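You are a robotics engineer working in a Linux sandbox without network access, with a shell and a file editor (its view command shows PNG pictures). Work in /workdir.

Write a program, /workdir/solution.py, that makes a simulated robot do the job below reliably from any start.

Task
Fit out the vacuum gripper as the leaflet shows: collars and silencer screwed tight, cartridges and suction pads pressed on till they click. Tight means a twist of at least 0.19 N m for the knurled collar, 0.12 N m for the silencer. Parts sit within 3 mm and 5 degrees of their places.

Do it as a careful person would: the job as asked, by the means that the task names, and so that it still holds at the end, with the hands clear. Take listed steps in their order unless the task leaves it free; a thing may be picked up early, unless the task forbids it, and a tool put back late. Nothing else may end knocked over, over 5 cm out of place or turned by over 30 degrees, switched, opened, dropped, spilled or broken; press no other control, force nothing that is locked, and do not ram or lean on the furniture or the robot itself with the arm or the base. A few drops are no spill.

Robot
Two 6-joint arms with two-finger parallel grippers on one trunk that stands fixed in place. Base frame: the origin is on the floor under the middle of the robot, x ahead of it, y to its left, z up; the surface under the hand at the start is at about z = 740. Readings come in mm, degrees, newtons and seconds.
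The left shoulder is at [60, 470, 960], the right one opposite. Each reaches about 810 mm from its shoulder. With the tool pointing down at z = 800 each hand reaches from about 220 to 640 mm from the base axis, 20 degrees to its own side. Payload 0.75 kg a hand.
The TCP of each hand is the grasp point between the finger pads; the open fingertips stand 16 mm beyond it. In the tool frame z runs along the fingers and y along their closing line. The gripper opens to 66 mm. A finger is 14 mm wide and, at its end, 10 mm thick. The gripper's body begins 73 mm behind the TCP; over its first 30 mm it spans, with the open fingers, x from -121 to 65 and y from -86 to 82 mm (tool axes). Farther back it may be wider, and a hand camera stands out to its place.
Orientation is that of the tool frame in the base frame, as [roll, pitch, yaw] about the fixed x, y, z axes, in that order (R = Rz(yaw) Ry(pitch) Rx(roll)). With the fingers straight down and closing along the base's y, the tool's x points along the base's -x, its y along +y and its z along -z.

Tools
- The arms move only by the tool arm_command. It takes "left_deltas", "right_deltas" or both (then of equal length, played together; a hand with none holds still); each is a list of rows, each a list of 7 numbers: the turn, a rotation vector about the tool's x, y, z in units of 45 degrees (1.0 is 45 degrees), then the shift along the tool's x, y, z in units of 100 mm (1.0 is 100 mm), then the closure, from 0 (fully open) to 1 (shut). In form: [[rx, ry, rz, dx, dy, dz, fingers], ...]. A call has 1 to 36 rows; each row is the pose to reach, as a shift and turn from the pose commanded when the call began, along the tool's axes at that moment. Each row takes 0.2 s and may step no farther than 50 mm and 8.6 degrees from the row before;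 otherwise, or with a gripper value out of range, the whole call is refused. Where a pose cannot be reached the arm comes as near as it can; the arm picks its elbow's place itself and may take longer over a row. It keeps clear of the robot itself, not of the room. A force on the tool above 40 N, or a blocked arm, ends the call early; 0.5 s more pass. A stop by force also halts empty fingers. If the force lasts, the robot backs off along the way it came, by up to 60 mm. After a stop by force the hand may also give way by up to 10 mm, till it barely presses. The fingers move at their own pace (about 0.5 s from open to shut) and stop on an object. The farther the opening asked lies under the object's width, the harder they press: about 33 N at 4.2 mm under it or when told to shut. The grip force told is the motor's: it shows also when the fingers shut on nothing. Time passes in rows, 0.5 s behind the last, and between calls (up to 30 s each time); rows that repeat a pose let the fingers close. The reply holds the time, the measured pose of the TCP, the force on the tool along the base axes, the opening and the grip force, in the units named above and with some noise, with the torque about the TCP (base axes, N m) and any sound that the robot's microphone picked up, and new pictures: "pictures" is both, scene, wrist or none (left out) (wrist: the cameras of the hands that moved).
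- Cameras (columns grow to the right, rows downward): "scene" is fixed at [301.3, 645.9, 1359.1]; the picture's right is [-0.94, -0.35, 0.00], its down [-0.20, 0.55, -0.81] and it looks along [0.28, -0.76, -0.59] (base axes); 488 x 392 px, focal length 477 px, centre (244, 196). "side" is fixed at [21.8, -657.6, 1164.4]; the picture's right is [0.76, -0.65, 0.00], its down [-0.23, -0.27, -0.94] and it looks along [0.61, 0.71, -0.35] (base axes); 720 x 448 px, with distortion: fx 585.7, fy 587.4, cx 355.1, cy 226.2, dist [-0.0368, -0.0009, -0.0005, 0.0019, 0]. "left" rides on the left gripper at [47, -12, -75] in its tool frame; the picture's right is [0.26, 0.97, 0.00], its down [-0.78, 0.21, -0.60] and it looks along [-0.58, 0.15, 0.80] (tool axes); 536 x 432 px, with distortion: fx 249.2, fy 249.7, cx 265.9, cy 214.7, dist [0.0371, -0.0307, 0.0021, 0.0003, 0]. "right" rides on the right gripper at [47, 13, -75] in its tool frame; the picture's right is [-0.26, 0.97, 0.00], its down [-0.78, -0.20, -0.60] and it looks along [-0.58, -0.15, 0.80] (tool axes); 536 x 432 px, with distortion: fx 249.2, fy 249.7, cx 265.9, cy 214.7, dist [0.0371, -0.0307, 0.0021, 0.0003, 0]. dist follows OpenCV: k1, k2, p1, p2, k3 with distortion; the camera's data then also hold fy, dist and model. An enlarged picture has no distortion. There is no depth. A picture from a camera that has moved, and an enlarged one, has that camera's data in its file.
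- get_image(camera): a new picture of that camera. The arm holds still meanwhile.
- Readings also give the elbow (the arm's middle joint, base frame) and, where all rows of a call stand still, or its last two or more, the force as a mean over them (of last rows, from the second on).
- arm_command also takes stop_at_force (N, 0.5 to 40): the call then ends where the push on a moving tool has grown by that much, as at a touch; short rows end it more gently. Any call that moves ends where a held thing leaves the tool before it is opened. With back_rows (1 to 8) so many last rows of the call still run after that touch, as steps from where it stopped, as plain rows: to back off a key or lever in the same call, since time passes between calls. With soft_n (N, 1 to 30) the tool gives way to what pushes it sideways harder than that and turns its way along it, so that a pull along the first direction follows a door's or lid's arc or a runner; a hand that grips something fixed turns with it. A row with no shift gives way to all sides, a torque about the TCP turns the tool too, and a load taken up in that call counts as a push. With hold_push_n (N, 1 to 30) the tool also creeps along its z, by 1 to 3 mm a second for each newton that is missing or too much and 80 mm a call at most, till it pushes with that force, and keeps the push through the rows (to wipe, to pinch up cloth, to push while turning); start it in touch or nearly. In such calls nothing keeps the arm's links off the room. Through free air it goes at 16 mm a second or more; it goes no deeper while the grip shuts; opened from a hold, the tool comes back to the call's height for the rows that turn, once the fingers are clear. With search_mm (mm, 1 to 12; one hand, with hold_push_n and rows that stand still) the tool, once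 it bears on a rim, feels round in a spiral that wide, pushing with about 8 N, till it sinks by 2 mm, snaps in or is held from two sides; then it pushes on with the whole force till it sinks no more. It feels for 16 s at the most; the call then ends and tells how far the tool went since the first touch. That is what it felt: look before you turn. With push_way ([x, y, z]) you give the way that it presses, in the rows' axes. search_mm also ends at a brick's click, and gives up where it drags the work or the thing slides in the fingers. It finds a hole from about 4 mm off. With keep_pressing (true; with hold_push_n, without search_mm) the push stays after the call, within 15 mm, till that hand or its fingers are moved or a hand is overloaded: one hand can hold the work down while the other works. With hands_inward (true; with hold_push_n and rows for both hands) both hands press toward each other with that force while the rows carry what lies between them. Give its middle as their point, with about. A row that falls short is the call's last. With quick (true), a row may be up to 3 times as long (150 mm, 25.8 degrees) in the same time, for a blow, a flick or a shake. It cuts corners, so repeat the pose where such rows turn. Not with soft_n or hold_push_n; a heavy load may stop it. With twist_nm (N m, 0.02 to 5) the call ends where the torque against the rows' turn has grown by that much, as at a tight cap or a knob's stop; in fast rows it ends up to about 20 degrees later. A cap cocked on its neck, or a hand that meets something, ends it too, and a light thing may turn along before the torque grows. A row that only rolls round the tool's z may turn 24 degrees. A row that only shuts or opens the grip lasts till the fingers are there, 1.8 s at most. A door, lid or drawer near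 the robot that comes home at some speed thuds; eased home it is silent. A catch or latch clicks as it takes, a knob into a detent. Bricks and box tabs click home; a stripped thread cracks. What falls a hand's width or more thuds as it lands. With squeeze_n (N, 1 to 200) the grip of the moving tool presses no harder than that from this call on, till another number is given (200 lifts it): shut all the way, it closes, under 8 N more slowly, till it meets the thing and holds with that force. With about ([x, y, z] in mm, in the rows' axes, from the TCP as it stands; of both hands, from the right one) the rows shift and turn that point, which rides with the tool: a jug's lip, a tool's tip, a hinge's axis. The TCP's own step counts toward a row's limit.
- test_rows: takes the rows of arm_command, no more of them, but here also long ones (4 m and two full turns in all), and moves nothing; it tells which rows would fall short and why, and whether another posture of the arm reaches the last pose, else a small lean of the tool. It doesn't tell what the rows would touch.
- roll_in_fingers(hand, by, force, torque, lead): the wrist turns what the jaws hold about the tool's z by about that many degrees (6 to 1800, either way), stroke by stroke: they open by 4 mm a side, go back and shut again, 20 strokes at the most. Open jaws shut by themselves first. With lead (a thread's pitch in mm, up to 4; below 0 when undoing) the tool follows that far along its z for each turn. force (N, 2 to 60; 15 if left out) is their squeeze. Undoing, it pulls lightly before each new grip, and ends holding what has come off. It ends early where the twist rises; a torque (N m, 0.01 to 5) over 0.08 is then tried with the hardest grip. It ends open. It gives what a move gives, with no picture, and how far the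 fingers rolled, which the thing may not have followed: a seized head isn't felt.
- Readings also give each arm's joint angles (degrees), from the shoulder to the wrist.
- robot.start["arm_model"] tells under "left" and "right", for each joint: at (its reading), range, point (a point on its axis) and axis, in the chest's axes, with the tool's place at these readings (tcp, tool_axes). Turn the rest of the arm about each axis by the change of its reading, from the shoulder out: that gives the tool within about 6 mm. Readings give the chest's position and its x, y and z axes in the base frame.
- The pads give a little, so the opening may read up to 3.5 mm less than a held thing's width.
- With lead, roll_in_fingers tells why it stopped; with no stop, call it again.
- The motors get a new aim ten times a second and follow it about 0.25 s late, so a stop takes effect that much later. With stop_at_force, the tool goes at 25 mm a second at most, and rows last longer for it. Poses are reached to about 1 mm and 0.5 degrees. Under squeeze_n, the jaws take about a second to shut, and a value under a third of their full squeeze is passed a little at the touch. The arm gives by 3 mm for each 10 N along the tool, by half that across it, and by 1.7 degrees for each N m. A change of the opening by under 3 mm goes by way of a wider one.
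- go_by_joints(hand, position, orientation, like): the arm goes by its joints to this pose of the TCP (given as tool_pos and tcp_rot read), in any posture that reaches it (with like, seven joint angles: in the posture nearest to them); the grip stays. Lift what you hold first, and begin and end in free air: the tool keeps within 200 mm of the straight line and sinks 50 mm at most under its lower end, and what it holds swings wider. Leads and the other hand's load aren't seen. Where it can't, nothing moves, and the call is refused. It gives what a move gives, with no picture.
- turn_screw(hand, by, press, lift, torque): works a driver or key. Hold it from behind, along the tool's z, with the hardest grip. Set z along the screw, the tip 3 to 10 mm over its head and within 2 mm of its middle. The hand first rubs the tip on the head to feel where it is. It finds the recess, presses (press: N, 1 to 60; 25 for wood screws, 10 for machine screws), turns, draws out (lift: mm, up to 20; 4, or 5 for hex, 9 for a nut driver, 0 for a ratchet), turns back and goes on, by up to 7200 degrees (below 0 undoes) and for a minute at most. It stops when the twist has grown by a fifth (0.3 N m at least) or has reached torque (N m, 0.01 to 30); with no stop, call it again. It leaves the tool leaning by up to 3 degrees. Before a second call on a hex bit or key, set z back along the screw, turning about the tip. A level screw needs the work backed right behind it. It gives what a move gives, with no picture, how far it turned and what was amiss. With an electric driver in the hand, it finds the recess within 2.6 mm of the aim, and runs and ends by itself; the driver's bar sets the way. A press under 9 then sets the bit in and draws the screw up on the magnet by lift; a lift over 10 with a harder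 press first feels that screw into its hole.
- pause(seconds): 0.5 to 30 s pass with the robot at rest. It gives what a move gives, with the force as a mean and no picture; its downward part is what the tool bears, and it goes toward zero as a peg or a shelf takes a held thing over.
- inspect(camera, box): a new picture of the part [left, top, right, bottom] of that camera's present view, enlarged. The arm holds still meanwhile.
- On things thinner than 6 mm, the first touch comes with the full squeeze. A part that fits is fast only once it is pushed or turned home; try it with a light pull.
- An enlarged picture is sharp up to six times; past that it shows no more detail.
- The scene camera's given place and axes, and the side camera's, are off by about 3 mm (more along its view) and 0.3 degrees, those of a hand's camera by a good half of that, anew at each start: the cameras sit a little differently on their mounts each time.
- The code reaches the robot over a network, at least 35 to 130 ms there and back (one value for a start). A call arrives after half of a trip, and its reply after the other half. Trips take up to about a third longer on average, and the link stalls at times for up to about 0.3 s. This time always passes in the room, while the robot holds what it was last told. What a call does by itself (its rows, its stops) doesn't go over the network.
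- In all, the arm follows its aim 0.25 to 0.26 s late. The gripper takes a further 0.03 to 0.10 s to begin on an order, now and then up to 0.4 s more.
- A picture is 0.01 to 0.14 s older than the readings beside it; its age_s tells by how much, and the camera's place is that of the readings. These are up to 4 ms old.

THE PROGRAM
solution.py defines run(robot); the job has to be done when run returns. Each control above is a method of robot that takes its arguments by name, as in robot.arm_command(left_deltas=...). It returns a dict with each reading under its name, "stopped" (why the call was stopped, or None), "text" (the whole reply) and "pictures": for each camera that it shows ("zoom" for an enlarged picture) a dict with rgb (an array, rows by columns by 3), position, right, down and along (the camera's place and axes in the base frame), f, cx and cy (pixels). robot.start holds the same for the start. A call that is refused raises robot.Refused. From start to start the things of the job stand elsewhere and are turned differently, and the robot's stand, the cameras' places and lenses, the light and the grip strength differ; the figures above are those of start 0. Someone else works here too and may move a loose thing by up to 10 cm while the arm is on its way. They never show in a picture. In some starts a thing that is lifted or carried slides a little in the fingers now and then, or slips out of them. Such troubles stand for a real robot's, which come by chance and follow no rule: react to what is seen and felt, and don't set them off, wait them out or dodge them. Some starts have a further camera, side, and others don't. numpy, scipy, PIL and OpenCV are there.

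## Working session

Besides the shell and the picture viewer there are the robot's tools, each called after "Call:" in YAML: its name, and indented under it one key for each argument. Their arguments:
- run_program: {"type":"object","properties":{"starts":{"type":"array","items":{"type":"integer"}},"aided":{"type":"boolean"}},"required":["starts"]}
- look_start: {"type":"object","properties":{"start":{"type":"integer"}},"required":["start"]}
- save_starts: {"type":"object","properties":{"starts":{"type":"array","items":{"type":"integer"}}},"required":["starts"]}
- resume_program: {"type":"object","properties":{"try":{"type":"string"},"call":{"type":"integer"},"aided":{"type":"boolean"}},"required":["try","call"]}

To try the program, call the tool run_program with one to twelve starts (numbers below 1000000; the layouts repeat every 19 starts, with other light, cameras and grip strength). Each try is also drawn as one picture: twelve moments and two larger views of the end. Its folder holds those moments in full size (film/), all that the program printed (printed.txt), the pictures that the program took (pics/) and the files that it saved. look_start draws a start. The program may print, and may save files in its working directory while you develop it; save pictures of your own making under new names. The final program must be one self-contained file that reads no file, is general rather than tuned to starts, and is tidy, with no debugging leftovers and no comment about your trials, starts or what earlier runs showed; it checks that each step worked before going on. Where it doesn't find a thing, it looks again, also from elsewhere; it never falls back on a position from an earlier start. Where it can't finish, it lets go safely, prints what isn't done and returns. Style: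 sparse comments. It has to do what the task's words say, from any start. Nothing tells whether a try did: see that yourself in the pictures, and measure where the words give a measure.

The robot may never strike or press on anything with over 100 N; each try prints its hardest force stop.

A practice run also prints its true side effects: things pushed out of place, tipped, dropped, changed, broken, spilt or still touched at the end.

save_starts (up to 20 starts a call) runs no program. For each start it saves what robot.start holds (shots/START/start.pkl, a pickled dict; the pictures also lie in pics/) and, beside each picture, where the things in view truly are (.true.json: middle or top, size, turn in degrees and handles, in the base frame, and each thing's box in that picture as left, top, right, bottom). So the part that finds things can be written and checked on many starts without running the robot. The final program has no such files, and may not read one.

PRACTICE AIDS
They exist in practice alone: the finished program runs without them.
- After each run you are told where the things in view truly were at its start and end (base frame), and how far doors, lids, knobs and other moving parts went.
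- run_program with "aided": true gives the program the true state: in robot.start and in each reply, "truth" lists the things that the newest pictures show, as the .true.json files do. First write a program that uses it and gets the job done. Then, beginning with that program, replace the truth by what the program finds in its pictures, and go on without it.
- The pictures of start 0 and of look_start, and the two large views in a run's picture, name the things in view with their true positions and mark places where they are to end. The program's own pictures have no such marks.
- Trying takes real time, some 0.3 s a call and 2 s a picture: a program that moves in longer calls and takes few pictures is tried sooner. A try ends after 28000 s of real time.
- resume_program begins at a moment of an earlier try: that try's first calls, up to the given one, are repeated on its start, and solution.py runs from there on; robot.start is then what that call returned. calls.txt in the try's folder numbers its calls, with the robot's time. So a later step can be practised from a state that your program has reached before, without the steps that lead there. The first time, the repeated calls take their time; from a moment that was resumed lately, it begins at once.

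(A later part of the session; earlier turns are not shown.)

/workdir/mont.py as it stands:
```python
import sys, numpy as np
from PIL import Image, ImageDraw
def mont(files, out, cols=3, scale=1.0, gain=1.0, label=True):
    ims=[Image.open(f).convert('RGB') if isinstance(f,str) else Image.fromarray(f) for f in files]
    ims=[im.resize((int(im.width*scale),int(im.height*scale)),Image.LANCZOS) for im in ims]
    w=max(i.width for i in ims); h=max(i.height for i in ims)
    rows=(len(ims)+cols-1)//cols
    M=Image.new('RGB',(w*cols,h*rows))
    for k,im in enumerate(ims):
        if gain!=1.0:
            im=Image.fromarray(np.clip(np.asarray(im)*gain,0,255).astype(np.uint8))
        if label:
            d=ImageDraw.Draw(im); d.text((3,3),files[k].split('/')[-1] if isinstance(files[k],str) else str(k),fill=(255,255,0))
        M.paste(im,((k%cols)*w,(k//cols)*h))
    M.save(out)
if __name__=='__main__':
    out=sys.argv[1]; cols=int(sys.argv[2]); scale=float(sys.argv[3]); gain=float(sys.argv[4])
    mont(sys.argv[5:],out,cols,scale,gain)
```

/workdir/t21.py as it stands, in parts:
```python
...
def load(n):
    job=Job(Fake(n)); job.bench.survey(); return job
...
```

```bash
cd /workdir && cut -c1-200 runs/012_start0/out.txt | head -40; echo ......; cut -c1-180 runs/012_start5/out.txt | head -120
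```

```text
#4 t13 mount 0.68 [ 46.3 -12.3 -75.3]
#5 t14 mount 0.81 [ 47.5  11.3 -73.4]
#7 t17  look 0.28 n686 [0. 0. 0.] [0. 0. 0.] 
#9 t21  look 0.23 n600 [0. 0. 0.] [0. 0. 0.] 
#12 t28  look 0.36 n1028 [0. 0. 0.] [0. 0. 0.] 
#14 t32  look 0.32 n1040 [0. 0. 0.] [0. 0. 0.] 
#14 t32 ===== silencer (0, 0)
#14 t32 TROUBLE no way to bring a silencer ['carry', 'g', 'route']
Traceback (most recent call last):
  File "solution.py", line 1298, in main
    try: job.fill(seat); break
         ~~~~~~~~^^^^^^
  File "solution.py", line 1223, in fill
    self.carry(seat)
    ~~~~~~~~~~^^^^^^
  File "solution.py", line 1199, in carry
    hand, part, spot = self.route(seat)
                       ~~~~~~~~~~^^^^^^
  File "solution.py", line 1263, in g
    r=f(self,*a,**k)
  File "solution.py", line 1195, in route
    raise Trouble("no way to bring a %s" % seat.kind)
<run_path>.Trouble: no way to bring a silencer

During handling of the above exception, another exception occurred:

Traceback (most recent call last):
  File "solution.py", line 1288, in run
    try: main(SPY[0])
         ~~~~^^^^^^^^
  File "solution.py", line 1305, in main
    robot.get_image(camera='scene'); P([(t['name'][:8],t['centre'],t['tilt']) for t in truths() if t['tilt']>3 or seat.kind[-5:] in t['name']])
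                                                                                                   ~^^^^^^^^
KeyError: 'tilt'
......
#4 t14 mount 0.73 [ 48.8 -12.  -78.5]
#5 t15 mount 0.86 [ 47.4  12.2 -76.4]
#7 t19  look 0.71 n873 [-1.4 -0.8 -3.3] [-2.1 -1.1  0.5] frame 0.72 sleeve board 0.78
#9 t23  look 0.67 n1108 [-0.1  0.1  0.6] [-0.1 -0.   0.1] frame 0.67 sleeve board 0.63 pad board 0.59
#12 t31  look 0.37 n1033 [0. 0. 0.] [0. 0. 0.] 
#14 t34  look 0.65 n1141 [-2.7  0.9  2.4] [-2.   1.7  2.4] frame 0.74 pad board 0.60
#14 t34 ===== silencer (0, 0)
#14 t34 route 0.3s right None
#17 t43  look 0.68 n295 [ 0.4 -0.1  2.1] [-0.1  0.1 -0.2] silencer 0.57 pad board 0.66
#17 t43 PICK right silencer [ 664.8 -247.2  758. ] tilt 24
#19 t45  look 0.69 n280 [-0.5  0.1 -0.5] [-0.   0.1 -0. ] silencer 0.68 pad board 0.64
#21 t47   lower 2 calls [-0.2  0.3 -0.8] F 2.2
#29 t55   lower 8 calls [-0.2 -0.3  1.6] F 0.3
#31 t57   held o 18.1 [ 0.3 -0.  -1.2]
#31 t57 INSERT silencer (0, 0) tilt 24
#33 t62  look 0.71 n541 [ 0.6  0.5 -0.8] [-0.3 -0.2  0.1] frame 0.72 sleeve board 0.58
#33 t62   grip 0.48 n41 [-1.   0.1 -0.3] [-0.1  0.7] o 18.1 true silencer [509.0, 24.0, 864.0] d[ 2.8  0.2 -1.2] yaw 112.0 tilt 2
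#35 t65  look 0.69 n393 [-0.6 -0.2 -0.8] [-0.2  0.2  0. ] frame 0.70 sleeve board 0.37
#35 t65   grip 0.53 n41 [0.  0.1 0. ] [0.1 0. ] o 18.1 true silencer [514.0, 18.0, 845.0] d[ 3.  -0.2 -1. ] yaw 112.0 tilt 0
#44 t74   lower 9 calls [-0.5  0.  -0.2] F -3.0
#51 t81   sink 7 calls [2.2 2.8 1.2] F 8.0
#54 t84  look 0.63 n299 [ 1.2 -0.4  0.2] [ 0.1 -0.2 -0. ] frame 0.65 sleeve board 0.44
#54 t84   grip 0.48 n41 [-1.2  0.  -0.3] [-0.3 -2.3] o 18.5 true silencer [509.0, 19.0, 829.0] d[ 2.8  0.3 -0.5] yaw 109.0 tilt 2
#56 t86   lower 2 calls [-0.2  0.5  0.4] F -0.5
#60 t90   sink 4 calls [2.9 2.4 3.1] F 11.4
#63 t93  look 0.65 n357 [-0.5  0.2  0.5] [-0.1 -0.1 -0. ] frame 0.67 sleeve board 0.44
#63 t93   grip 0.61 n40 [-0.5 -0.  -0. ] [-0.2 -1.8] o 18.5 true silencer [509.0, 19.0, 841.0] d[ 3.4  0.5 -0.9] yaw 108.0 tilt 1
#75 t105   lower 12 calls [-0.6  1.2  1.5] F 4.3
#79 t109   sink 4 calls [-2.3  0.6  0.5] F 8.5
#79 t109   sink 0 calls [-0.8  0.6  1.5] F 8.5
#82 t116 SCREW left
#84 t120  look 0.64 n722 [ 0.9  1.5 -0.1] [-0.4  0.3  0. ] silencer 0.51 frame 0.68 pad board 0.47
#86 t122  look 0.67 n590 [-0.9 -0.8 -0.5] [ 0.   0.1 -0.1] silencer 0.56 frame 0.69 pad board 0.50
#89 t126   lower 2 calls [ 0.  -0.9  0.1] F 1.1
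#91 t136   roll -140..140 {'twist_nm': 0.068}  tw 0.06 o 19.4 19.3 F 1.9
#95 t142   lower 2 calls [ 0.8 -0.6  2.5] F 1.2
#97 t150   roll -140..140 {'twist_nm': 0.068}  tw -0.01 o 20.0 19.6 F 0.3
#103 t158   lower 4 calls [-0.3  0.5 -0.1] F 1.2
#105 t166   roll -140..140 {'twist_nm': 0.068}  tw -0.01 o 20.5 20.0 F -0.8
#109 t176   roll -140..43 {'twist_nm': 0.068} STOP tw -0.08 o 19.4 19.4 F -0.5
#113 t184   roll -45..-22 {'twist_nm': 0.17} STOP tw -0.06 o 19.8 18.5 F 1.3
#117 t188   roll -45..-42 {'twist_nm': 0.17} STOP tw -0.26 o 19.5 19.2 F 0.7
#119 t190 screwed True tilt 14
#119 t190 done True
#119 t190 ===== ejector (0, 44)
#119 t190 route 7.8s right [398.1  -9.7 740. ]
#122 t208  look 0.67 n208 [-0.3  0.1  1.6] [ 0.4  0.  -0.1] ejector 0.75 pad board 0.66
#122 t208 PICK right ejector [ 666.7 -199.9  750. ] tilt 24
#124 t210  look 0.68 n175 [-0.5 -0.3 -0.5] [-0.   0.   0.1] ejector 0.73 pad board 0.65
#126 t212   lower 2 calls [-0.5 -0.5  1.3] F 0.0
#129 t215   lower 3 calls [ 0.2 -0.1  0.1] F 2.0
#131 t218   held o 19.7 [-0.5  0.  -0.5]
#131 t218 SET [398.1  -9.7 740. ] tilt 24
#133 t223  look 0.61 n313 [ 0.8 -1.2 -3.6] [-0.1 -0.4  0.2] silencer 0.68 frame 0.61 sleeve board 0.67
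#133 t223   grip 0.63 n56 [-0.2 -0.1 -0.4] [-0.1 -1.5] o 19.7 true ejector  [399.0, -11.0, 800.0] d[ 1.  -0.1  0.9] yaw 106.0 tilt 0
#135 t226  look 0.53 n278 [ 0.5 -0.5  0.1] [ 0.2  0.1 -0.1] silencer 0.51 frame 0.54
#135 t226   grip 0.64 n55 [-0.4 -0.   0.2] [-0.  -1.1] o 19.7 true ejector  [401.0, -12.0, 776.0] d[ 1.  -0.9  1.4] yaw 106.0 tilt 2
#139 t230   lower 4 calls [ 0.1 -0.1  0.6] F 1.5
#143 t234   sink 4 calls [ 0.1  0.8 -0.9] F 7.9
#145 t236 route 0.1s left None
#148 t246  look 0.62 n832 [0.5 0.1 0.3] [ 0.  -0.2 -0.2] ejector 0.75 frame 0.68 pad board 0.49
#148 t246 PICK left ejector [396.5  -9.5 740. ] tilt 9
#150 t248  look 0.63 n700 [-0.   0.1 -0.3] [0. 0. 0.] ejector 0.75 frame 0.62 pad board 0.60
#152 t251   lower 2 calls [1.2 0.2 1.3] F 0.6
#160 t258   lower 8 calls [ 0.2 -0.1  0.3] F 0.9
#162 t261   held o 19.3 [ 0.1 -0.  -0.3]
#162 t261 INSERT ejector (0, 44) tilt 9
#164 t265  look 0.70 n619 [-0.2 -0.6  0.8] [-0.3 -0.   0. ] silencer 0.64 frame 0.70 sleeve board 0.82 pad board 0.62
#164 t265   grip 0.71 n46 [-0.9  0.2 -0.5] [-0.2 -2. ] o 19.3 true ejector  [515.0, 65.0, 874.0] d[ 1.8 -0.3 -0.9] yaw 119.0 tilt 1
#166 t268  look 0.66 n393 [ 0.2  0.1 -0.5] [0.2 0.2 0.2] frame 0.69
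#166 t268   grip 0.73 n46 [-0.2  0.1  0.3] [-0.1 -0.2] o 19.3 true ejector  [506.0, 63.0, 828.0] d[ 1.   0.8 -0.4] yaw 119.0 tilt 3
#175 t277   lower 9 calls [ 0.1 -0.6  4.2] F 2.5
#179 t281   sink 4 calls [ 1.1 -0.5 -6.3] F 3.9
#184 t286 !! snap None
#186 t288   sink 7 calls [ 1.4 -0.7  0.5] F 15.3
#188 t290 done True
#188 t290 ===== filter (0, -44)
#188 t290 route 0.5s right None
#191 t300  look 0.68 n164 [-0.1  2.5  3.8] [ 0.5 -0.3 -0.1] filter 0.70 pad board 0.66
#191 t300 PICK right filter [ 662.8 -295.3  750. ] tilt 15
#193 t302  look 0.67 n151 [-0.4  0.   0.3] [-0.1  0.3  0.1] filter 0.71 pad board 0.62
#195 t304   lower 2 calls [-1.   1.3  0. ] F 1.4
#201 t310   lower 6 calls [ 0.  -0.4  1. ] F 0.6
#203 t312   held o 19.6 [-0.2 -0.  -1. ]
#203 t312 INSERT filter (0, -44) tilt 15
#205 t318  look 0.66 n437 [ 0.7 -0.1 -2.7] [-0.  -0.   0.1] frame 0.67 sleeve board 0.38 pad board 0.73
#205 t318   grip 0.80 n46 [-0.1 -0.1 -0.2] [ 0.2 -1.6] o 19.6 true filter c [505.0, -23.0, 858.0] d[ 0.8 -0.6  0.2] yaw 122.0 tilt 1
#207 t320  look 0.64 n307 [ 0.  -0.1  0.1] [-0.1  0.   0. ] frame 0.63 sleeve board 0.71
#207 t320   grip 0.77 n46 [-0.  -0.1 -0.1] [ 0.2 -0.4] o 19.6 true filter c [514.0, -27.0, 839.0] d[ 1.5 -1.2  0.6] yaw 121.0 tilt 1
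#217 t330   lower 10 calls [0.4 0.5 3.6] F 0.8
#220 t333   sink 3 calls [ 1.   0.8 -4.7] F 2.0
#229 t342 !! snap None
#231 t344   sink 11 calls [ 1.6  1.3 -0.6] F 17.8
#233 t346 done True
#233 t346 ===== sleeve (50, 88)
#233 t346 route 0.4s left None
#236 t355  look 0.74 n287 [0.6 0.1 0.5] [-0.1 -0.  -0.1] sleeve 0.75 frame 0.66 sleeve board 0.83
#236 t355 PICK left sleeve [518.9 224.5 754. ] tilt 15
#238 t357  look 0.74 n228 [-0.  -0.8  0.2] [-0.2  0.1 -0.1] sleeve 0.73 sleeve board 0.81
#241 t360   lower 3 calls [-0.7 -0.8 -0.3] F 2.2
#245 t364   lower 4 calls [-0.3  0.6  0.5] F 1.2
#247 t367   held o 16.8 [-0.4  0.  -0.7]
#247 t367 INSERT sleeve (50, 88) tilt 15
#249 t371  look 0.66 n655 [-0.1  1.  -0.4] [0.1 0.3 0.3] ejector 0.46 frame 0.69 sleeve board 0.64 pad board 0.41
#249 t371   grip 0.71 n37 [-0.4 -0.  -0.5] [-0.1 -0.5] o 16.8 true spacer s [557.0, 102.0, 908.0] d[ 1.6 -0.7 -0.4] yaw 78.0 tilt 1
#251 t374  look 0.63 n500 [-0.4  0.7  0.1] [-0.1 -0.3  0.1] ejector 0.48 frame 0.70 sleeve board 0.74
#251 t374   grip 0.74 n37 [ 0.  -0.  -0.2] [-0.1 -0.3] o 16.8 true spacer s [559.0, 112.0, 864.0] d[ 2.5 -0.2  0.1] yaw 79.0 tilt 2
#259 t382   lower 8 calls [-0.1 -0.  -0. ] F -0.9
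#264 t387   sink 5 calls [ 1.2  0.6 -5.6] F 0.9
#265 t388   sink 0 calls [ 1.9 -0.3 20.4] F 14.6
#267 t390 done True
#267 t390 ===== sleeve (-50, 88)
#267 t390 route 0.2s left None
#269 t395  look 0.77 n199 [-0.1 -0.7 -0.8] [0.1 0.3 0. ] sleeve 0.73 frame 0.75 sleeve board 0.90
#269 t395 PICK left sleeve [573.5 222.7 754. ] tilt 0
#271 t397  look 0.72 n153 [-0.5 -0.4  0.3] [ 0.1  0.1 -0.1] sleeve 0.72 sleeve board 0.88
#273 t399   lower 2 calls [1.3 0.7 0.3] F 2.2
#281 t408   lower 8 calls [-0.3  0.7  1.4] F 0.2
#283 t410   held o 16.5 [ 0.9 -0.   0.1]
#283 t410 INSERT sleeve (-50, 88) tilt 0
```

```bash
cd /workdir && sed -n '121,$p' runs/012_start5/out.txt | cut -c1-160 | grep -v -E 'look 0\.[5-9]' | head -230
```

```text
#285 t414   grip 0.62 n32 [-0.4 -0.  -0.7] [ 0.  -0.3] o 16.5 true spacer s [460.0, 107.0, 902.0] d[ 1.6  0.4 -0.1] yaw 72.0 tilt 1
#287 t416   grip 0.65 n32 [-0.  -0.1 -0.3] [-0.1 -0.1] o 16.5 true spacer s [462.0, 111.0, 878.0] d[ 2.4  0.1 -0. ] yaw 72.0 tilt 0
#297 t427   lower 10 calls [-0.2  0.   0.4] F 0.7
#301 t431   sink 4 calls [ 0.7  0.9 -4.6] F 2.2
#305 t435   sink 3 calls [ 0.7  0.3 -0. ] F 8.0
#307 t437 done True
#307 t437 ===== sleeve (50, -88)
#307 t437 route 7.3s left [398.2  20.3 740. ]
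#309 t450 PICK left sleeve [515.7 165.3 754. ] tilt 0
#313 t455   lower 2 calls [-0.  -1.   0.6] F 0.9
#318 t460   lower 5 calls [ 0.7 -0.4  2.9] F 1.1
#320 t462   held o 17.5 [-0.3 -0.  -2.9]
#320 t462 SET [398.2  20.3 740. ] tilt 0
#322 t469  look 0.30 n560 [0. 0. 0.] [0. 0. 0.] 
#322 t469   grip 0.63 n33 [-0.2 -0.  -0.5] [-0.1 -0.7] o 17.5 true spacer s [397.0, 16.0, 789.0] d[ 2.9 -0.9 -0.4] yaw 154.0 tilt 0
#324 t472  look 0.27 n402 [0. 0. 0.] [0. 0. 0.] 
#324 t472   grip 0.64 n32 [ 0.1 -0.  -0.3] [-0.2 -0.8] o 17.5 true spacer s [405.0, 20.0, 764.0] d[ 3.2 -0.5 -1.8] yaw 154.0 tilt 1
#327 t475   lower 3 calls [ 0.6 -0.5  1.1] F 1.3
#330 t478   sink 3 calls [ 0.1 -0.5  0.9] F 7.7
#332 t480 route 0.2s right None
#335 t491 PICK right sleeve [398.7  19.3 740. ] tilt 21
#340 t496   lower 3 calls [0.6 0.6 2.8] F 1.3
#347 t503   lower 7 calls [-0.1 -0.7 -0.3] F 1.6
#349 t506   held o 16.6 [1.9 0.  1.4]
#349 t506 INSERT sleeve (50, -88) tilt 21
#351 t510   grip 0.71 n38 [-1.6 -0.1 -0.6] [-0.3 -1.2] o 16.6 true spacer s [566.0, -71.0, 901.0] d[ 2.3  0.2 -0.8] yaw 150.0 tilt 0
#353 t512   grip 0.75 n39 [ 0.1 -0.1 -0.1] [ 0.1 -0.2] o 16.6 true spacer s [558.0, -65.0, 876.0] d[ 2.3  0.6 -0.4] yaw 150.0 tilt 2
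#355 t514   lower 2 calls [0.4 0.5 0.5] F 2.2
#359 t518   sink 4 calls [-0.2  0.1 -6.1] F 2.7
#363 t523   sink 3 calls [-0.1  0.4  0.1] F 7.4
#365 t525 done True
#365 t525 ===== sleeve (-50, -88)
#365 t525 route 0.3s left None
#368 t535 PICK left sleeve [572.2 163.2 754. ] tilt 27
#374 t541   lower 4 calls [ 0.9 -0.3  1.1] F 1.6
#377 t544   lower 3 calls [0.2 0.3 1.3] F 2.5
#379 t546   held o 16.7 [ 1.5  0.  -0.4]
#379 t546 INSERT sleeve (-50, -88) tilt 27
#381 t551   grip 0.63 n41 [-0.3  0.1 -0.4] [-0.  -2.9] o 16.6 true spacer s [454.0, -71.0, 905.0] d[ 2.9 -0.7 -1.2] yaw 60.0 tilt 1
#383 t553   grip 0.75 n41 [-0.1  0.   0.2] [ 0.  -0.2] o 16.6 true spacer s [464.0, -65.0, 870.0] d[ 2.  -0.3 -0.4] yaw 60.0 tilt 2
#385 t555   lower 2 calls [-0.1 -0.1  0.9] F 2.2
#389 t559   sink 4 calls [ 0.3  0.5 -8. ] F 1.4
#390 t561   sink 0 calls [ 0.4 -1.1 20.3] F 13.6
#392 t563 done True
#392 t563 ===== collar (50, 88)
#392 t563 route 1.1s left None
#394 t570 PICK left collar [403.9 168.1 754. ] tilt 15
#398 t575   lower 2 calls [-0.2 -0.3  0. ] F 2.0
#400 t577   lower 2 calls [-0.4 -0.2 -0.7] F 2.9
#402 t579   held o 23.7 [0.7 0.  0.4]
#402 t579 INSERT collar (50, 88) tilt 15
#404 t584   grip 0.73 n38 [-1.1  0.1 -0.6] [ 0.1 -0.4] o 23.7 true knurled  [560.0, 108.0, 894.0] d[ 2.1 -1.3  0.7] yaw 94.0 tilt 1
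#406 t587   grip 0.72 n38 [-0.  0. -0.] [-0.1 -0.3] o 23.7 true knurled  [561.0, 108.0, 869.0] d[ 2.7 -0.3  0.3] yaw 94.0 tilt 1
#408 t589   lower 2 calls [ 0.4 -0.5  0.6] F 1.4
#412 t593   sink 4 calls [-0.7  0.7 -9.4] F 1.0
#416 t597   sink 4 calls [ 0.1  0.2 -0.8] F 6.8
#418 t599 SCREW left
#427 t609   lower 4 calls [ 0.6 -0.2  2. ] F -0.2
#429 t617   roll -140..139 {'twist_nm': 0.11200000000000002}  tw 0.01 o 24.5 23.4 F 0.5
#433 t623   lower 2 calls [-0.3 -0.  -0.2] F -1.4
#435 t630   roll -140..139 {'twist_nm': 0.11200000000000002}  tw 0.02 o 23.9 23.5 F 0.5
#438 t635   lower 1 calls [-0.6 -1.1 -0.2] F 1.2
#440 t643   roll -140..139 {'twist_nm': 0.11200000000000002}  tw 0.03 o 24.6 23.9 F 4.6
#444 t654   roll -140..140 {'twist_nm': 0.11200000000000002}  tw 0.02 o 24.2 23.0 F 0.1
#448 t664   roll -140..140 {'twist_nm': 0.11200000000000002}  tw 0.01 o 24.5 23.5 F 0.5
#452 t670   lower 2 calls [ 0.7 -1.2  3.9] F 0.9
#454 t678   roll -140..140 {'twist_nm': 0.11200000000000002}  tw 0.03 o 23.4 23.5 F 4.4
#458 t684   lower 2 calls [1.1 0.3 4.8] F 0.4
#460 t693   roll -140..140 {'twist_nm': 0.11200000000000002}  tw 0.02 o 24.0 23.1 F -0.9
#464 t704   roll -140..130 {'twist_nm': 0.11200000000000002} STOP tw 0.04 o 24.6 24.3 F 3.4
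#468 t718   roll -45..43 {'twist_nm': 0.28}  tw 0.26 o 24.2 23.2 F 0.0
#471 t723   lower 1 calls [-0.2 -0.5  2.4] F -0.9
#473 t726   roll -140..-136 {'twist_nm': 0.11200000000000002} STOP tw -0.01 o 23.3 23.7 F -1.8
#476 t729   lower 1 calls [-0.7  1.1  0.1] F 0.4
#478 t740   roll -45..44 {'twist_nm': 0.28}  tw 0.21 o 23.5 22.9 F -0.2
#485 t748   lower 5 calls [0.1 0.6 0.2] F 0.0
#487 t751   roll -140..-130 {'twist_nm': 0.11200000000000002} STOP tw -0.02 o 24.0 24.2 F 0.6
#490 t755   lower 1 calls [-0.6 -1.2 -0.2] F 0.3
#492 t765   roll -46..44 {'twist_nm': 0.28}  tw 0.17 o 23.1 23.3 F 0.6
#496 t770   lower 2 calls [0.8 0.9 0.3] F 1.8
#498 t773   roll -140..-131 {'twist_nm': 0.11200000000000002} STOP tw 0.02 o 24.1 24.3 F 3.1
#502 t777   lower 2 calls [ 0.2  0.4 -0.3] F 1.6
#504 t784   roll -46..2 {'twist_nm': 0.28} STOP tw -0.08 o 22.8 22.8 F 0.2
#508 t793   roll -45..2 {'twist_nm': 0.28} STOP tw -0.07 o 23.3 22.5 F -0.1
#510 t795 screwed True tilt 8
#510 t795 done True
#510 t795 ===== collar (-50, 88)
#510 t795 route 0.1s left None
#512 t801 PICK left collar [407.6 229.  754. ] tilt 0
#516 t805   lower 2 calls [-0.  -0.8 -1.1] F 1.9
#518 t807   lower 2 calls [-0.1 -0.7  0.1] F 2.6
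#520 t810   held o 23.2 [-0.7  0.  -0.9]
#520 t810 INSERT collar (-50, 88) tilt 0
#522 t814   grip 0.58 n34 [-0.4  0.  -0.3] [ 0.2 -0. ] o 23.2 true knurled  [458.0, 106.0, 889.0] d[2.2 0.6 1.7] yaw 63.0 tilt 1
#524 t816   grip 0.61 n35 [ 0.1 -0.1 -0.1] [ 0.1 -0.2] o 23.3 true knurled  [461.0, 109.0, 875.0] d[2.  0.2 2.5] yaw 63.0 tilt 1
#527 t819   lower 3 calls [-0.2  0.3  0.3] F 1.6
#531 t823   sink 4 calls [-0.1  0.  -6.1] F 1.9
#536 t828   sink 5 calls [-0.3 -1.1 -1.8] F 7.0
#538 t830 SCREW left
#546 t839   lower 3 calls [ 0.8 -0.5  0.8] F 2.0
#548 t846   roll -140..139 {'twist_nm': 0.11200000000000002}  tw 0.05 o 23.4 22.9 F 7.5
#553 t853   lower 3 calls [ 0.1  0.2 -0.1] F 0.0
#555 t859   roll -140..140 {'twist_nm': 0.11200000000000002}  tw 0.02 o 23.8 22.7 F 2.8
#558 t864   lower 1 calls [ 0.2  1.3 -0. ] F -0.2
#560 t870   roll -140..140 {'twist_nm': 0.11200000000000002}  tw 0.02 o 23.9 22.5 F 4.2
#563 t876   lower 1 calls [ 0.   0.2 -0.6] F -0.8
#565 t882   roll -140..140 {'twist_nm': 0.11200000000000002}  tw 0.01 o 23.7 22.6 F 0.3
#568 t886   lower 1 calls [0.  0.2 0.2] F 1.4
#570 t895   roll -140..139 {'twist_nm': 0.11200000000000002}  tw 0.05 o 23.9 22.8 F 0.0
#574 t906   roll -140..139 {'twist_nm': 0.11200000000000002}  tw 0.03 o 23.6 22.7 F 0.3
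#577 t911   lower 1 calls [ 0.9  0.7 -1. ] F 0.0
#579 t917   roll -140..140 {'twist_nm': 0.11200000000000002}  tw 0.03 o 23.4 22.9 F 0.4
#582 t922   lower 1 calls [ 0.4  0.4 -0.8] F 0.1
#584 t928   roll -140..139 {'twist_nm': 0.11200000000000002}  tw 0.11 o 23.7 22.8 F -0.4
#588 t935   roll -140..-113 {'twist_nm': 0.11200000000000002} STOP tw -0.05 o 23.8 24.3 F 0.9
#592 t942   roll -45..-31 {'twist_nm': 0.28} STOP tw -0.10 o 22.8 22.8 F 1.5
#596 t948   roll -45..-30 {'twist_nm': 0.28} STOP tw -0.11 o 23.7 22.7 F 1.3
#598 t950 screwed True tilt 1
#598 t950 done True
#598 t950 ===== collar (50, -88)
#598 t950 route 9.1s left [398.2  35.3 740. ]
#600 t964 PICK left collar [461.8 226.  754. ] tilt 0
#604 t968   lower 2 calls [ 0.3  0.9 -0.9] F 2.3
#609 t973   lower 5 calls [-0.1  0.1  1.2] F 1.2
#611 t976   held o 22.4 [ 0.1  0.  -1.2]
#611 t976 SET [398.2  35.3 740. ] tilt 0
#613 t982  look 0.31 n276 [0. 0. 0.] [0. 0. 0.] 
#613 t982   grip 0.63 n33 [0.1 0.1 0.2] [0.  0.5] o 22.4 true knurled  [398.0, 36.0, 782.0] d[2.7 0.2 0.1] yaw 18.0 tilt 0
#615 t984  look 0.31 n185 [0. 0. 0.] [0. 0. 0.] 
#615 t984   grip 0.64 n33 [0.  0.  0.1] [-0.   0.2] o 22.4 true knurled  [403.0, 38.0, 759.0] d[3.1 1.  0. ] yaw 18.0 tilt 1
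#617 t986   lower 2 calls [-1.2 -2.4  0.2] F 2.2
#619 t988   sink 2 calls [ 0.2  2.1 -0.2] F 6.4
#621 t990 route 0.4s right None
#624 t1002 PICK right collar [398.2  36.5 740. ] tilt 18
#629 t1008   lower 3 calls [0.2 1.4 1.5] F 1.5
#631 t1010   lower 2 calls [0.7 0.2 0.3] F 1.8
#633 t1012   held o 23.9 [-0.5  0.  -1.2]
#633 t1012 INSERT collar (50, -88) tilt 18
#635 t1017   grip 0.68 n41 [-0.5 -0.1  0.7] [-0.   1.2] o 23.9 true knurled  [559.0, -65.0, 895.0] d[ 1.9  0.3 -0.4] yaw 2.0 tilt 1
#637 t1019   grip 0.69 n40 [-0.2 -0.1  0.5] [ 0.  -0.1] o 23.9 true knurled  [559.0, -66.0, 872.0] d[ 1.7 -0.1  0.4] yaw 2.0 tilt 1
#640 t1022   lower 3 calls [-0.   0.4 -0.4] F -1.8
#646 t1028   sink 6 calls [-0.3 -0.2 -6.4] F -0.3
#653 t1035   sink 7 calls [ 0.   0.4 -0.1] F 6.5
#655 t1037 SCREW right
#663 t1046   lower 3 calls [0.6 0.6 4.3] F 0.9
#665 t1054   roll -140..140 {'twist_nm': 0.11200000000000002}  tw 0.00 o 24.6 23.2 F 3.1
#671 t1062   lower 4 calls [ 0.3 -0.6  0.4] F 1.9
#673 t1068   roll -140..139 {'twist_nm': 0.11200000000000002}  tw 0.02 o 23.1 24.0 F 0.0
#677 t1080   roll -140..140 {'twist_nm': 0.11200000000000002}  tw 0.03 o 25.1 24.0 F 5.7
#681 t1092   roll -140..140 {'twist_nm': 0.11200000000000002}  tw 0.02 o 24.9 24.2 F -1.0
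#685 t1104   roll -140..140 {'twist_nm': 0.11200000000000002}  tw 0.01 o 24.7 23.8 F 6.0
#690 t1112   lower 3 calls [-0.6  0.6  1.2] F 1.1
#692 t1120   roll -140..140 {'twist_nm': 0.11200000000000002}  tw -0.00 o 24.7 24.2 F 1.0
#696 t1131   roll -140..140 {'twist_nm': 0.11200000000000002}  tw 0.04 o 24.9 23.9 F 3.0
#700 t1137   lower 2 calls [-0.   0.6  2.4] F 0.3
#702 t1146   roll -140..140 {'twist_nm': 0.11200000000000002}  tw 0.04 o 24.6 23.8 F 3.6
#709 t1155   lower 5 calls [0.7 1.1 7.7] F -0.9
#711 t1162   roll -140..140 {'twist_nm': 0.11200000000000002}  tw 0.07 o 24.4 23.7 F 1.3
#715 t1172   roll -140..21 {'twist_nm': 0.11200000000000002} STOP tw -0.00 o 24.8 23.7 F 0.6
#719 t1184   roll -45..26 {'twist_nm': 0.28} STOP tw 0.03 o 25.2 23.4 F -0.2
#723 t1197   roll -45..33 {'twist_nm': 0.28} STOP tw 0.00 o 25.5 24.3 F -0.1
#725 t1199 screwed True tilt 13
#725 t1199 done True
#725 t1199 ===== collar (-50, -88)
#725 t1199 route 0.7s left None
#728 t1209 PICK left collar [459.5 166.1 754. ] tilt 30
#733 t1214   lower 3 calls [-1.4 -0.2  0.5] F 1.8
#737 t1218   lower 4 calls [-0.2  0.1 -0.4] F 2.6
#739 t1221   held o 23.2 [-0.3 -0.  -0.3]
#739 t1221 INSERT collar (-50, -88) tilt 30
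#741 t1226   grip 0.63 n41 [0.4 0.1 0.4] [ 0.1 -1.1] o 23.2 true knurled  [457.0, -70.0, 886.0] d[ 2.6 -0.3 -0.7] yaw 70.0 tilt 1
#743 t1228   grip 0.72 n42 [-0.2 -0.   0.2] [ 0.1 -0.8] o 23.2 true knurled  [462.0, -67.0, 875.0] d[ 1.5 -0.  -0.4] yaw 71.0 tilt 1
#747 t1232   lower 4 calls [0.5 0.3 1.1] F 0.4
#751 t1236   sink 4 calls [-0.3 -0.5 -4.9] F 1.7
#757 t1242   sink 6 calls [ 0.6 -1.1  0.9] F 8.0
#760 t1249 SCREW right
#768 t1261   lower 3 calls [ 0.9  0.2 -0.8] F 0.6
#770 t1268   roll -140..139 {'twist_nm': 0.11200000000000002}  tw 0.00 o 23.6 22.8 F 0.7
#774 t1279   roll -140..140 {'twist_nm': 0.11200000000000002}  tw 0.00 o 23.7 22.7 F 0.5
#778 t1289   roll -140..140 {'twist_nm': 0.11200000000000002}  tw 0.01 o 24.0 22.7 F -0.3
#781 t1295   lower 1 calls [ 0.8 -0.4  0.3] F -0.3
#783 t1302   roll -140..140 {'twist_nm': 0.11200000000000002}  tw 0.01 o 23.4 22.6 F 5.0
#786 t1307   lower 1 calls [ 0.1 -1.2 -1. ] F 1.3
#788 t1313   roll -140..139 {'twist_nm': 0.11200000000000002}  tw -0.03 o 23.8 23.1 F -0.5
#792 t1324   roll -140..139 {'twist_nm': 0.11200000000000002}  tw 0.03 o 23.9 22.8 F 2.2
#796 t1334   roll -140..139 {'twist_nm': 0.11200000000000002}  tw 0.02 o 23.5 22.8 F -1.3
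#800 t1345   roll -140..138 {'twist_nm': 0.11200000000000002} STOP tw 0.02 o 24.0 23.2 F 0.7
#803 t1349   lower 1 calls [ 0.1  0.8 -1.3] F 1.1
#805 t1353   roll -45..-36 {'twist_nm': 0.28} STOP tw -0.09 o 22.5 22.5 F 2.0
#809 t1358   roll -45..-35 {'twist_nm': 0.28} STOP tw -0.10 o 23.4 22.5 F 2.6
#811 t1360 screwed True tilt 1
#811 t1360 done True
#811 t1360 ===== large pad (50, 88)
#811 t1360 route 5.2s right [398.1  -9.7 740. ]
#813 t1370 PICK right large pad [ 505.9 -278.1  754. ] tilt 0
#817 t1374   lower 2 calls [ 0.8 -0.7 -0.9] F 1.4
#821 t1378   lower 4 calls [-0.5  0.5 -1. ] F 2.0
#823 t1381   held o 39.9 [-0.1  0.   0.2]
#823 t1381 SET [398.1  -9.7 740. ] tilt 0
#825 t1388   grip 0.77 n53 [-0.  -0.1  0.9] [-0.1  0.4] o 40.0 true large su [397.0, -11.0, 793.0] d[ 2.  -0.7 -0.4] yaw 144.0 tilt 0
#827 t1390   grip 0.75 n54 [-0.  -0.   0.1] [-0.  -0.1] o 40.0 true large su [403.0, -12.0, 772.0] d[ 2.6 -0.1 -0.4] yaw 144.0 tilt 0
#829 t1392   lower 2 calls [-0.1  1.9  1. ] F 2.3
#832 t1396   sink 3 calls [1.  0.4 1.5] F 6.7
#834 t1398 route 0.1s left None
#837 t1408 TROUBLE the large pad is not where it was ['carry', 'see']
Traceback (most recent call last):
  File "solution.py", line 1298, in main
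    try: job.fill(seat); break
         ~~~~~~~~^^^^^^
  File "solution.py", line 1223, in fill
    self.carry(seat)
    ~~~~~~~~~~^^^^^^
  File "solution.py", line 1205, in carry
    hand.see(part)
    ~~~~~~~~^^^^^^
  File "solution.py", line 1019, in see
    raise Trouble("the %s is not where it was" % part.kind)
<run_path>.Trouble: the large pad is not where it was

During handling of the above exception, another exception occurred:

Traceback (most recent call last):
  File "solution.py", line 1288, in run
    try: main(SPY[0])
         ~~~~^^^^^^^^
  File "solution.py", line 1305, in main
    robot.get_image(camera='scene'); P([(t['name'][:8],t['centre'],t['tilt']) for t in truths() if t['tilt']>3 or seat.kind[-5:] in t['name']])
                                                                                                   ~^^^^^^^^
KeyError: 'tilt'
```

```bash
cd /workdir && ls runs/012_start0 runs/012_start0/pics | head -40; python3 mont.py v/a.png 2 0.7 1.0 runs/012_start0/f0007.jpg runs/012_start0/f0009.jpg runs/012_start0/f0012.jpg runs/012_start0/f0014.jpg
```

```text
runs/012_start0:
calls.txt
f0007.jpg
f0009.jpg
f0012.jpg
f0014.jpg
film
film.png
log.pkl
out.txt
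pics
printed.txt
solution.py

runs/012_start0/pics:
000_left.json
000_left.png
000_right.json
000_right.png
000_scene.json
000_scene.png
000_side.json
000_side.png
004_scene.json
004_scene.png
005_left.json
005_left.png
007_right.json
007_right.png
009_right.json
009_right.png
012_right.json
012_right.png
016_left.json
016_left.png
018_left.json
018_left.png
021_scene.json
021_scene.png
```

View /workdir/v/a.png

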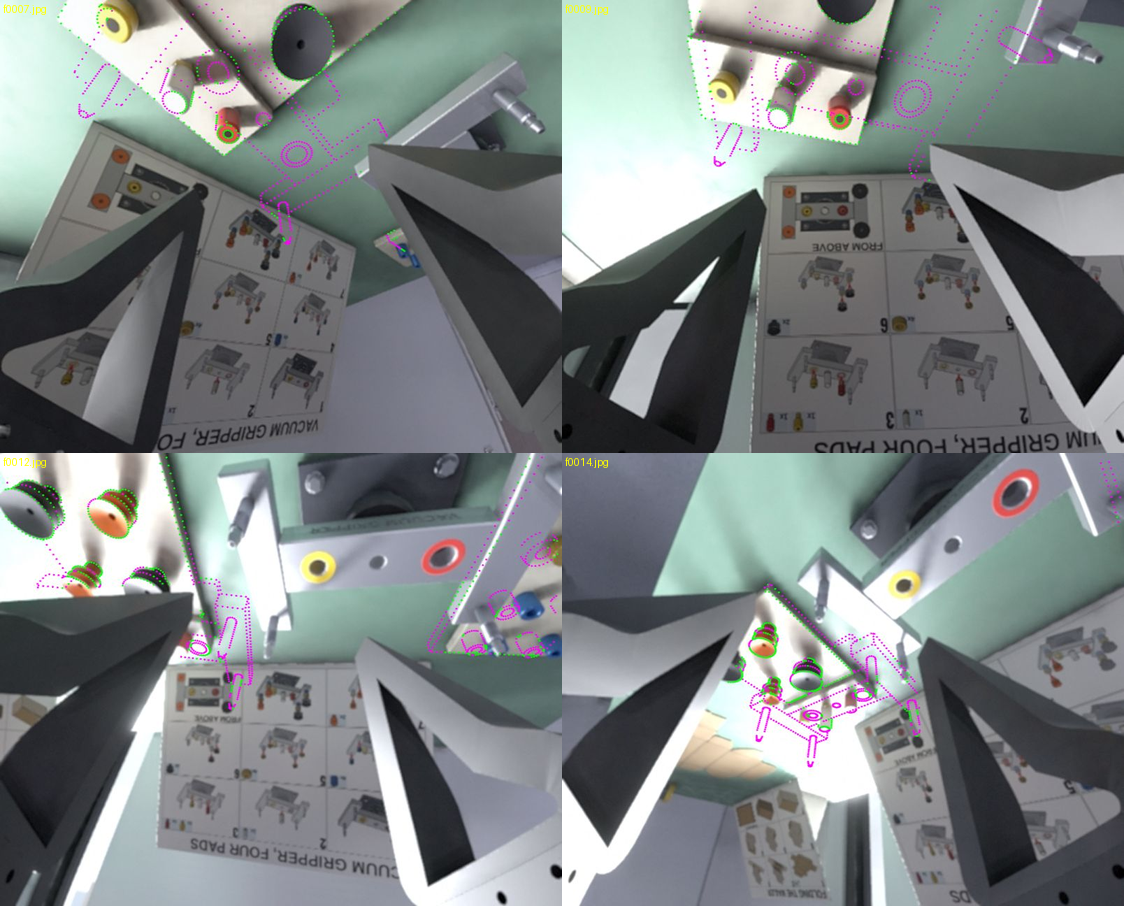

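View /workdir/runs/012_start0/pics/004_scene.png

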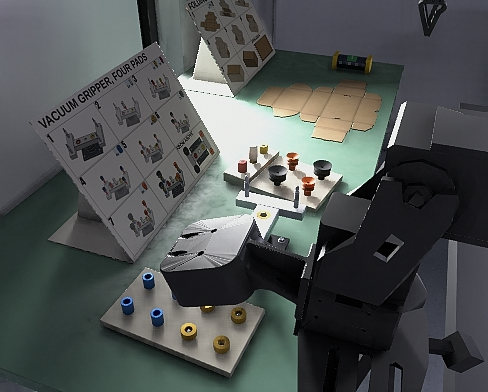

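```bash
cd /workdir && cat lib.py | head -60; grep -n -i "park\|rest" e[0-5].py | head -20; python3 - <<'E'
import pickle,numpy as np,glob
np.set_printoptions(precision=2,suppress=True,linewidth=200)
for n in sorted(int(p.split('/')[1]) for p in glob.glob('shots/*/start.pkl')):
    s=pickle.load(open(f'shots/{n}/start.pkl','rb')); p=s['pictures']
    print(n,np.array(p['scene']['position']).round(),np.array(p['scene']['along']),p['scene']['f'],p['scene']['rgb'].shape, np.array(p['side']['position']).round() if 'side' in p else None, s['chest position'])
E
```

```text
import glob,pickle,json,time,sys
from mont import mont
for f in sorted(glob.glob('/workdir/src/[a-x]_*.py')): exec(compile(open(f).read(),f,'exec'))
np.set_printoptions(precision=2, suppress=True, linewidth=200)
def yaw_of(T): return np.arctan2(T[1,0],T[0,0])/DEG
def overlay(view,eye,solids,k=1,gamma=.7):
    f=Fit(view,eye,np.zeros((6,0)),[Body(T,[(s,np.eye(4))]) for s,T in solids]); f.sample()
    im=cv2.resize((255*(view.rgb/255.)**gamma).astype(np.uint8),None,fx=k,fy=k,interpolation=cv2.INTER_CUBIC)
    for u in f.flow()[0]: cv2.circle(im,tuple(np.round(((u+.5)*k-.5)*16).astype(int)),10,(255,0,255),-1,cv2.LINE_AA,4)
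    return im
e2.py:6:    def go(path,tag,rest=1):
e2.py:8:        r=a.play([aim]+path,rest); aim=path[-1]; EXTRA.append((tag,aim.copy(),a.q.copy(),np.r_[r.get('right_mean force',a.force),r['right_ft_torque']],r['t']))
e3.py:3:def shift(a,d,rows=2,rest=0):
e3.py:5:    a.call('arm_command',**{a.hand+'_deltas':[[0,0,0,*map(float,v*min(1,(k+1)/rows)),a.closure] for k in range(rows+rest)]})
e4.py:46:def park(arm): travel(arm,frame(lean(0,0),(300,np.sign(arm.shoulder[1])*470,1050)),0)
e5.py:28:        park(L)
e5.py:34:        park(R)
0 [ 301.  646. 1359.] [ 0.28 -0.76 -0.59] 477.2 (392, 488, 3) [  22. -658. 1164.] [-0.0, 0.0, 959.9]
1 [ 451. -117. 1782.] [-0.05  0.09 -0.99] 435.1 (392, 488, 3) [ 111.  740. 1230.] [0.1, 1.1, 960.6]
2 [ 241. -303. 1912.] [ 0.23  0.33 -0.92] 538.5 (392, 488, 3) [ 347.  770. 1176.] [-0.0, 0.8, 960.6]
3 [ 270. -235. 1908.] [ 0.21  0.26 -0.94] 538.5 (392, 488, 3) [ 256. 1024. 1462.] [0.1, 0.6, 960.0]
4 [ 530. -214. 1803.] [-0.17  0.15 -0.97] 445.6 (392, 488, 3) [  -2. -822. 1239.] [-0.3, 0.2, 959.7]
5 [ 119. -199. 1883.] [ 0.35  0.17 -0.92] 538.5 (392, 488, 3) [ 256.  701. 1201.] [-0.3, 0.3, 959.9]
6 [ 210.  394. 1903.] [ 0.27 -0.32 -0.91] 520.5 (392, 488, 3) [ 515. 1198. 1160.] [0.5, 0.2, 961.5]
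7 [ 549. -244. 1708.] [-0.21  0.21 -0.96] 458.4 (392, 488, 3) [-186.  418. 1270.] [1.3, 0.2, 960.2]
8 [ 349.  118. 1751.] [ 0.15 -0.16 -0.98] 442.7 (392, 488, 3) [ 164. -698. 1239.] [-0.8, -0.5, 960.2]
9 [ 569. -625. 1525.] [-0.07  0.68 -0.73] 471.4 (392, 488, 3) [  128. -1064.  1347.] [0.4, 0.5, 959.8]
10 [ 252. -180. 1915.] [ 0.23  0.14 -0.96] 473.2 (392, 488, 3) [ 273.  730. 1239.] [-0.2, -1.1, 959.1]
11 [ 370.  322. 1938.] [ 0.08 -0.29 -0.96] 538.5 (392, 488, 3) [ -16. 1089. 1202.] [0.3, -0.0, 959.2]
12 [ 182.  -96. 1783.] [ 0.3   0.28 -0.91] 538.5 (392, 488, 3) [  24. 1223. 1187.] [-0.0, -0.9, 959.8]
13 [ 588.  -44. 1774.] [-0.13  0.04 -0.99] 456.9 (392, 488, 3) [  20. 1038. 1165.] [0.6, -0.2, 959.6]
14 [ 209.  348. 1898.] [ 0.26 -0.28 -0.92] 538.5 (392, 488, 3) [ 404. -689. 1256.] [0.9, -0.3, 959.0]
15 [ 598. -185. 1803.] [-0.24  0.14 -0.96] 471.3 (392, 488, 3) [ 363.  684. 1282.] [-0.5, 0.3, 960.9]
16 [ 351. -215. 1936.] [ 0.12  0.19 -0.97] 502.4 (392, 488, 3) [-265.  426. 1208.] [-0.3, 0.1, 960.0]
17 [ 258. -234. 1928.] [ 0.23  0.24 -0.94] 538.5 (392, 488, 3) [ 378.  697. 1236.] [-0.9, 0.9, 960.1]
18 [ 129. -222. 1898.] [ 0.31  0.24 -0.92] 538.5 (392, 488, 3) [ 615.  840. 1148.] [-0.0, 1.3, 959.5]
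```

```bash
cd /workdir && python3 mont.py v/a.png 3 1.0 1.0 runs/012_start5/pics/004_scene.png runs/012_start7/pics/004_scene.png runs/011_start12/pics/$(ls runs/011_start12/pics | grep scene.png | sed -n 2p) runs/012_start5/f0837.jpg runs/012_start5/f0322.jpg runs/012_start5/f0012.jpg; tail -42 runs/012_start7/out.txt | cut -c1-170 | head -24
```

```text
#314 t438   held o 0.0 [-0.2  0.  -1.7]
#314 t438 INSERT collar (50, 88) tilt 0
#315 t439 !! None stopped in row 1 (left hand): the held thing left the tool; the commanded pose is now the measured one
#315 t439 TROUBLE stopped in row 1 (left hand): the held thing left the tool; the commanded pose is now the measured one ['carry', 'g', 'insert', 'bring', 'travel', 'driv
Traceback (most recent call last):
  File "solution.py", line 1298, in main
    try: job.fill(seat); break
         ~~~~~~~~^^^^^^
  File "solution.py", line 1223, in fill
    self.carry(seat)
    ~~~~~~~~~~^^^^^^
  File "solution.py", line 1211, in carry
    hand.insert(seat, B)
    ~~~~~~~~~~~^^^^^^^^^
  File "solution.py", line 1263, in g
    r=f(self,*a,**k)
  File "solution.py", line 1068, in insert
    self.bring(mouth, T)
    ~~~~~~~~~~^^^^^^^^^^
  File "solution.py", line 1045, in bring
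    self.travel(pinch_pose(foot, T[:3, :3], self.foot), 38)
    ~~~~~~~~~~~^^^^^^^^^^^^^^^^^^^^^^^^^^^^^^^^^^^^^^^^^^^^
  File "solution.py", line 980, in travel
    self.drive(up[1:] + list(np.linspace(up[-1], down[0], n)[1:]) + down[1:])
```

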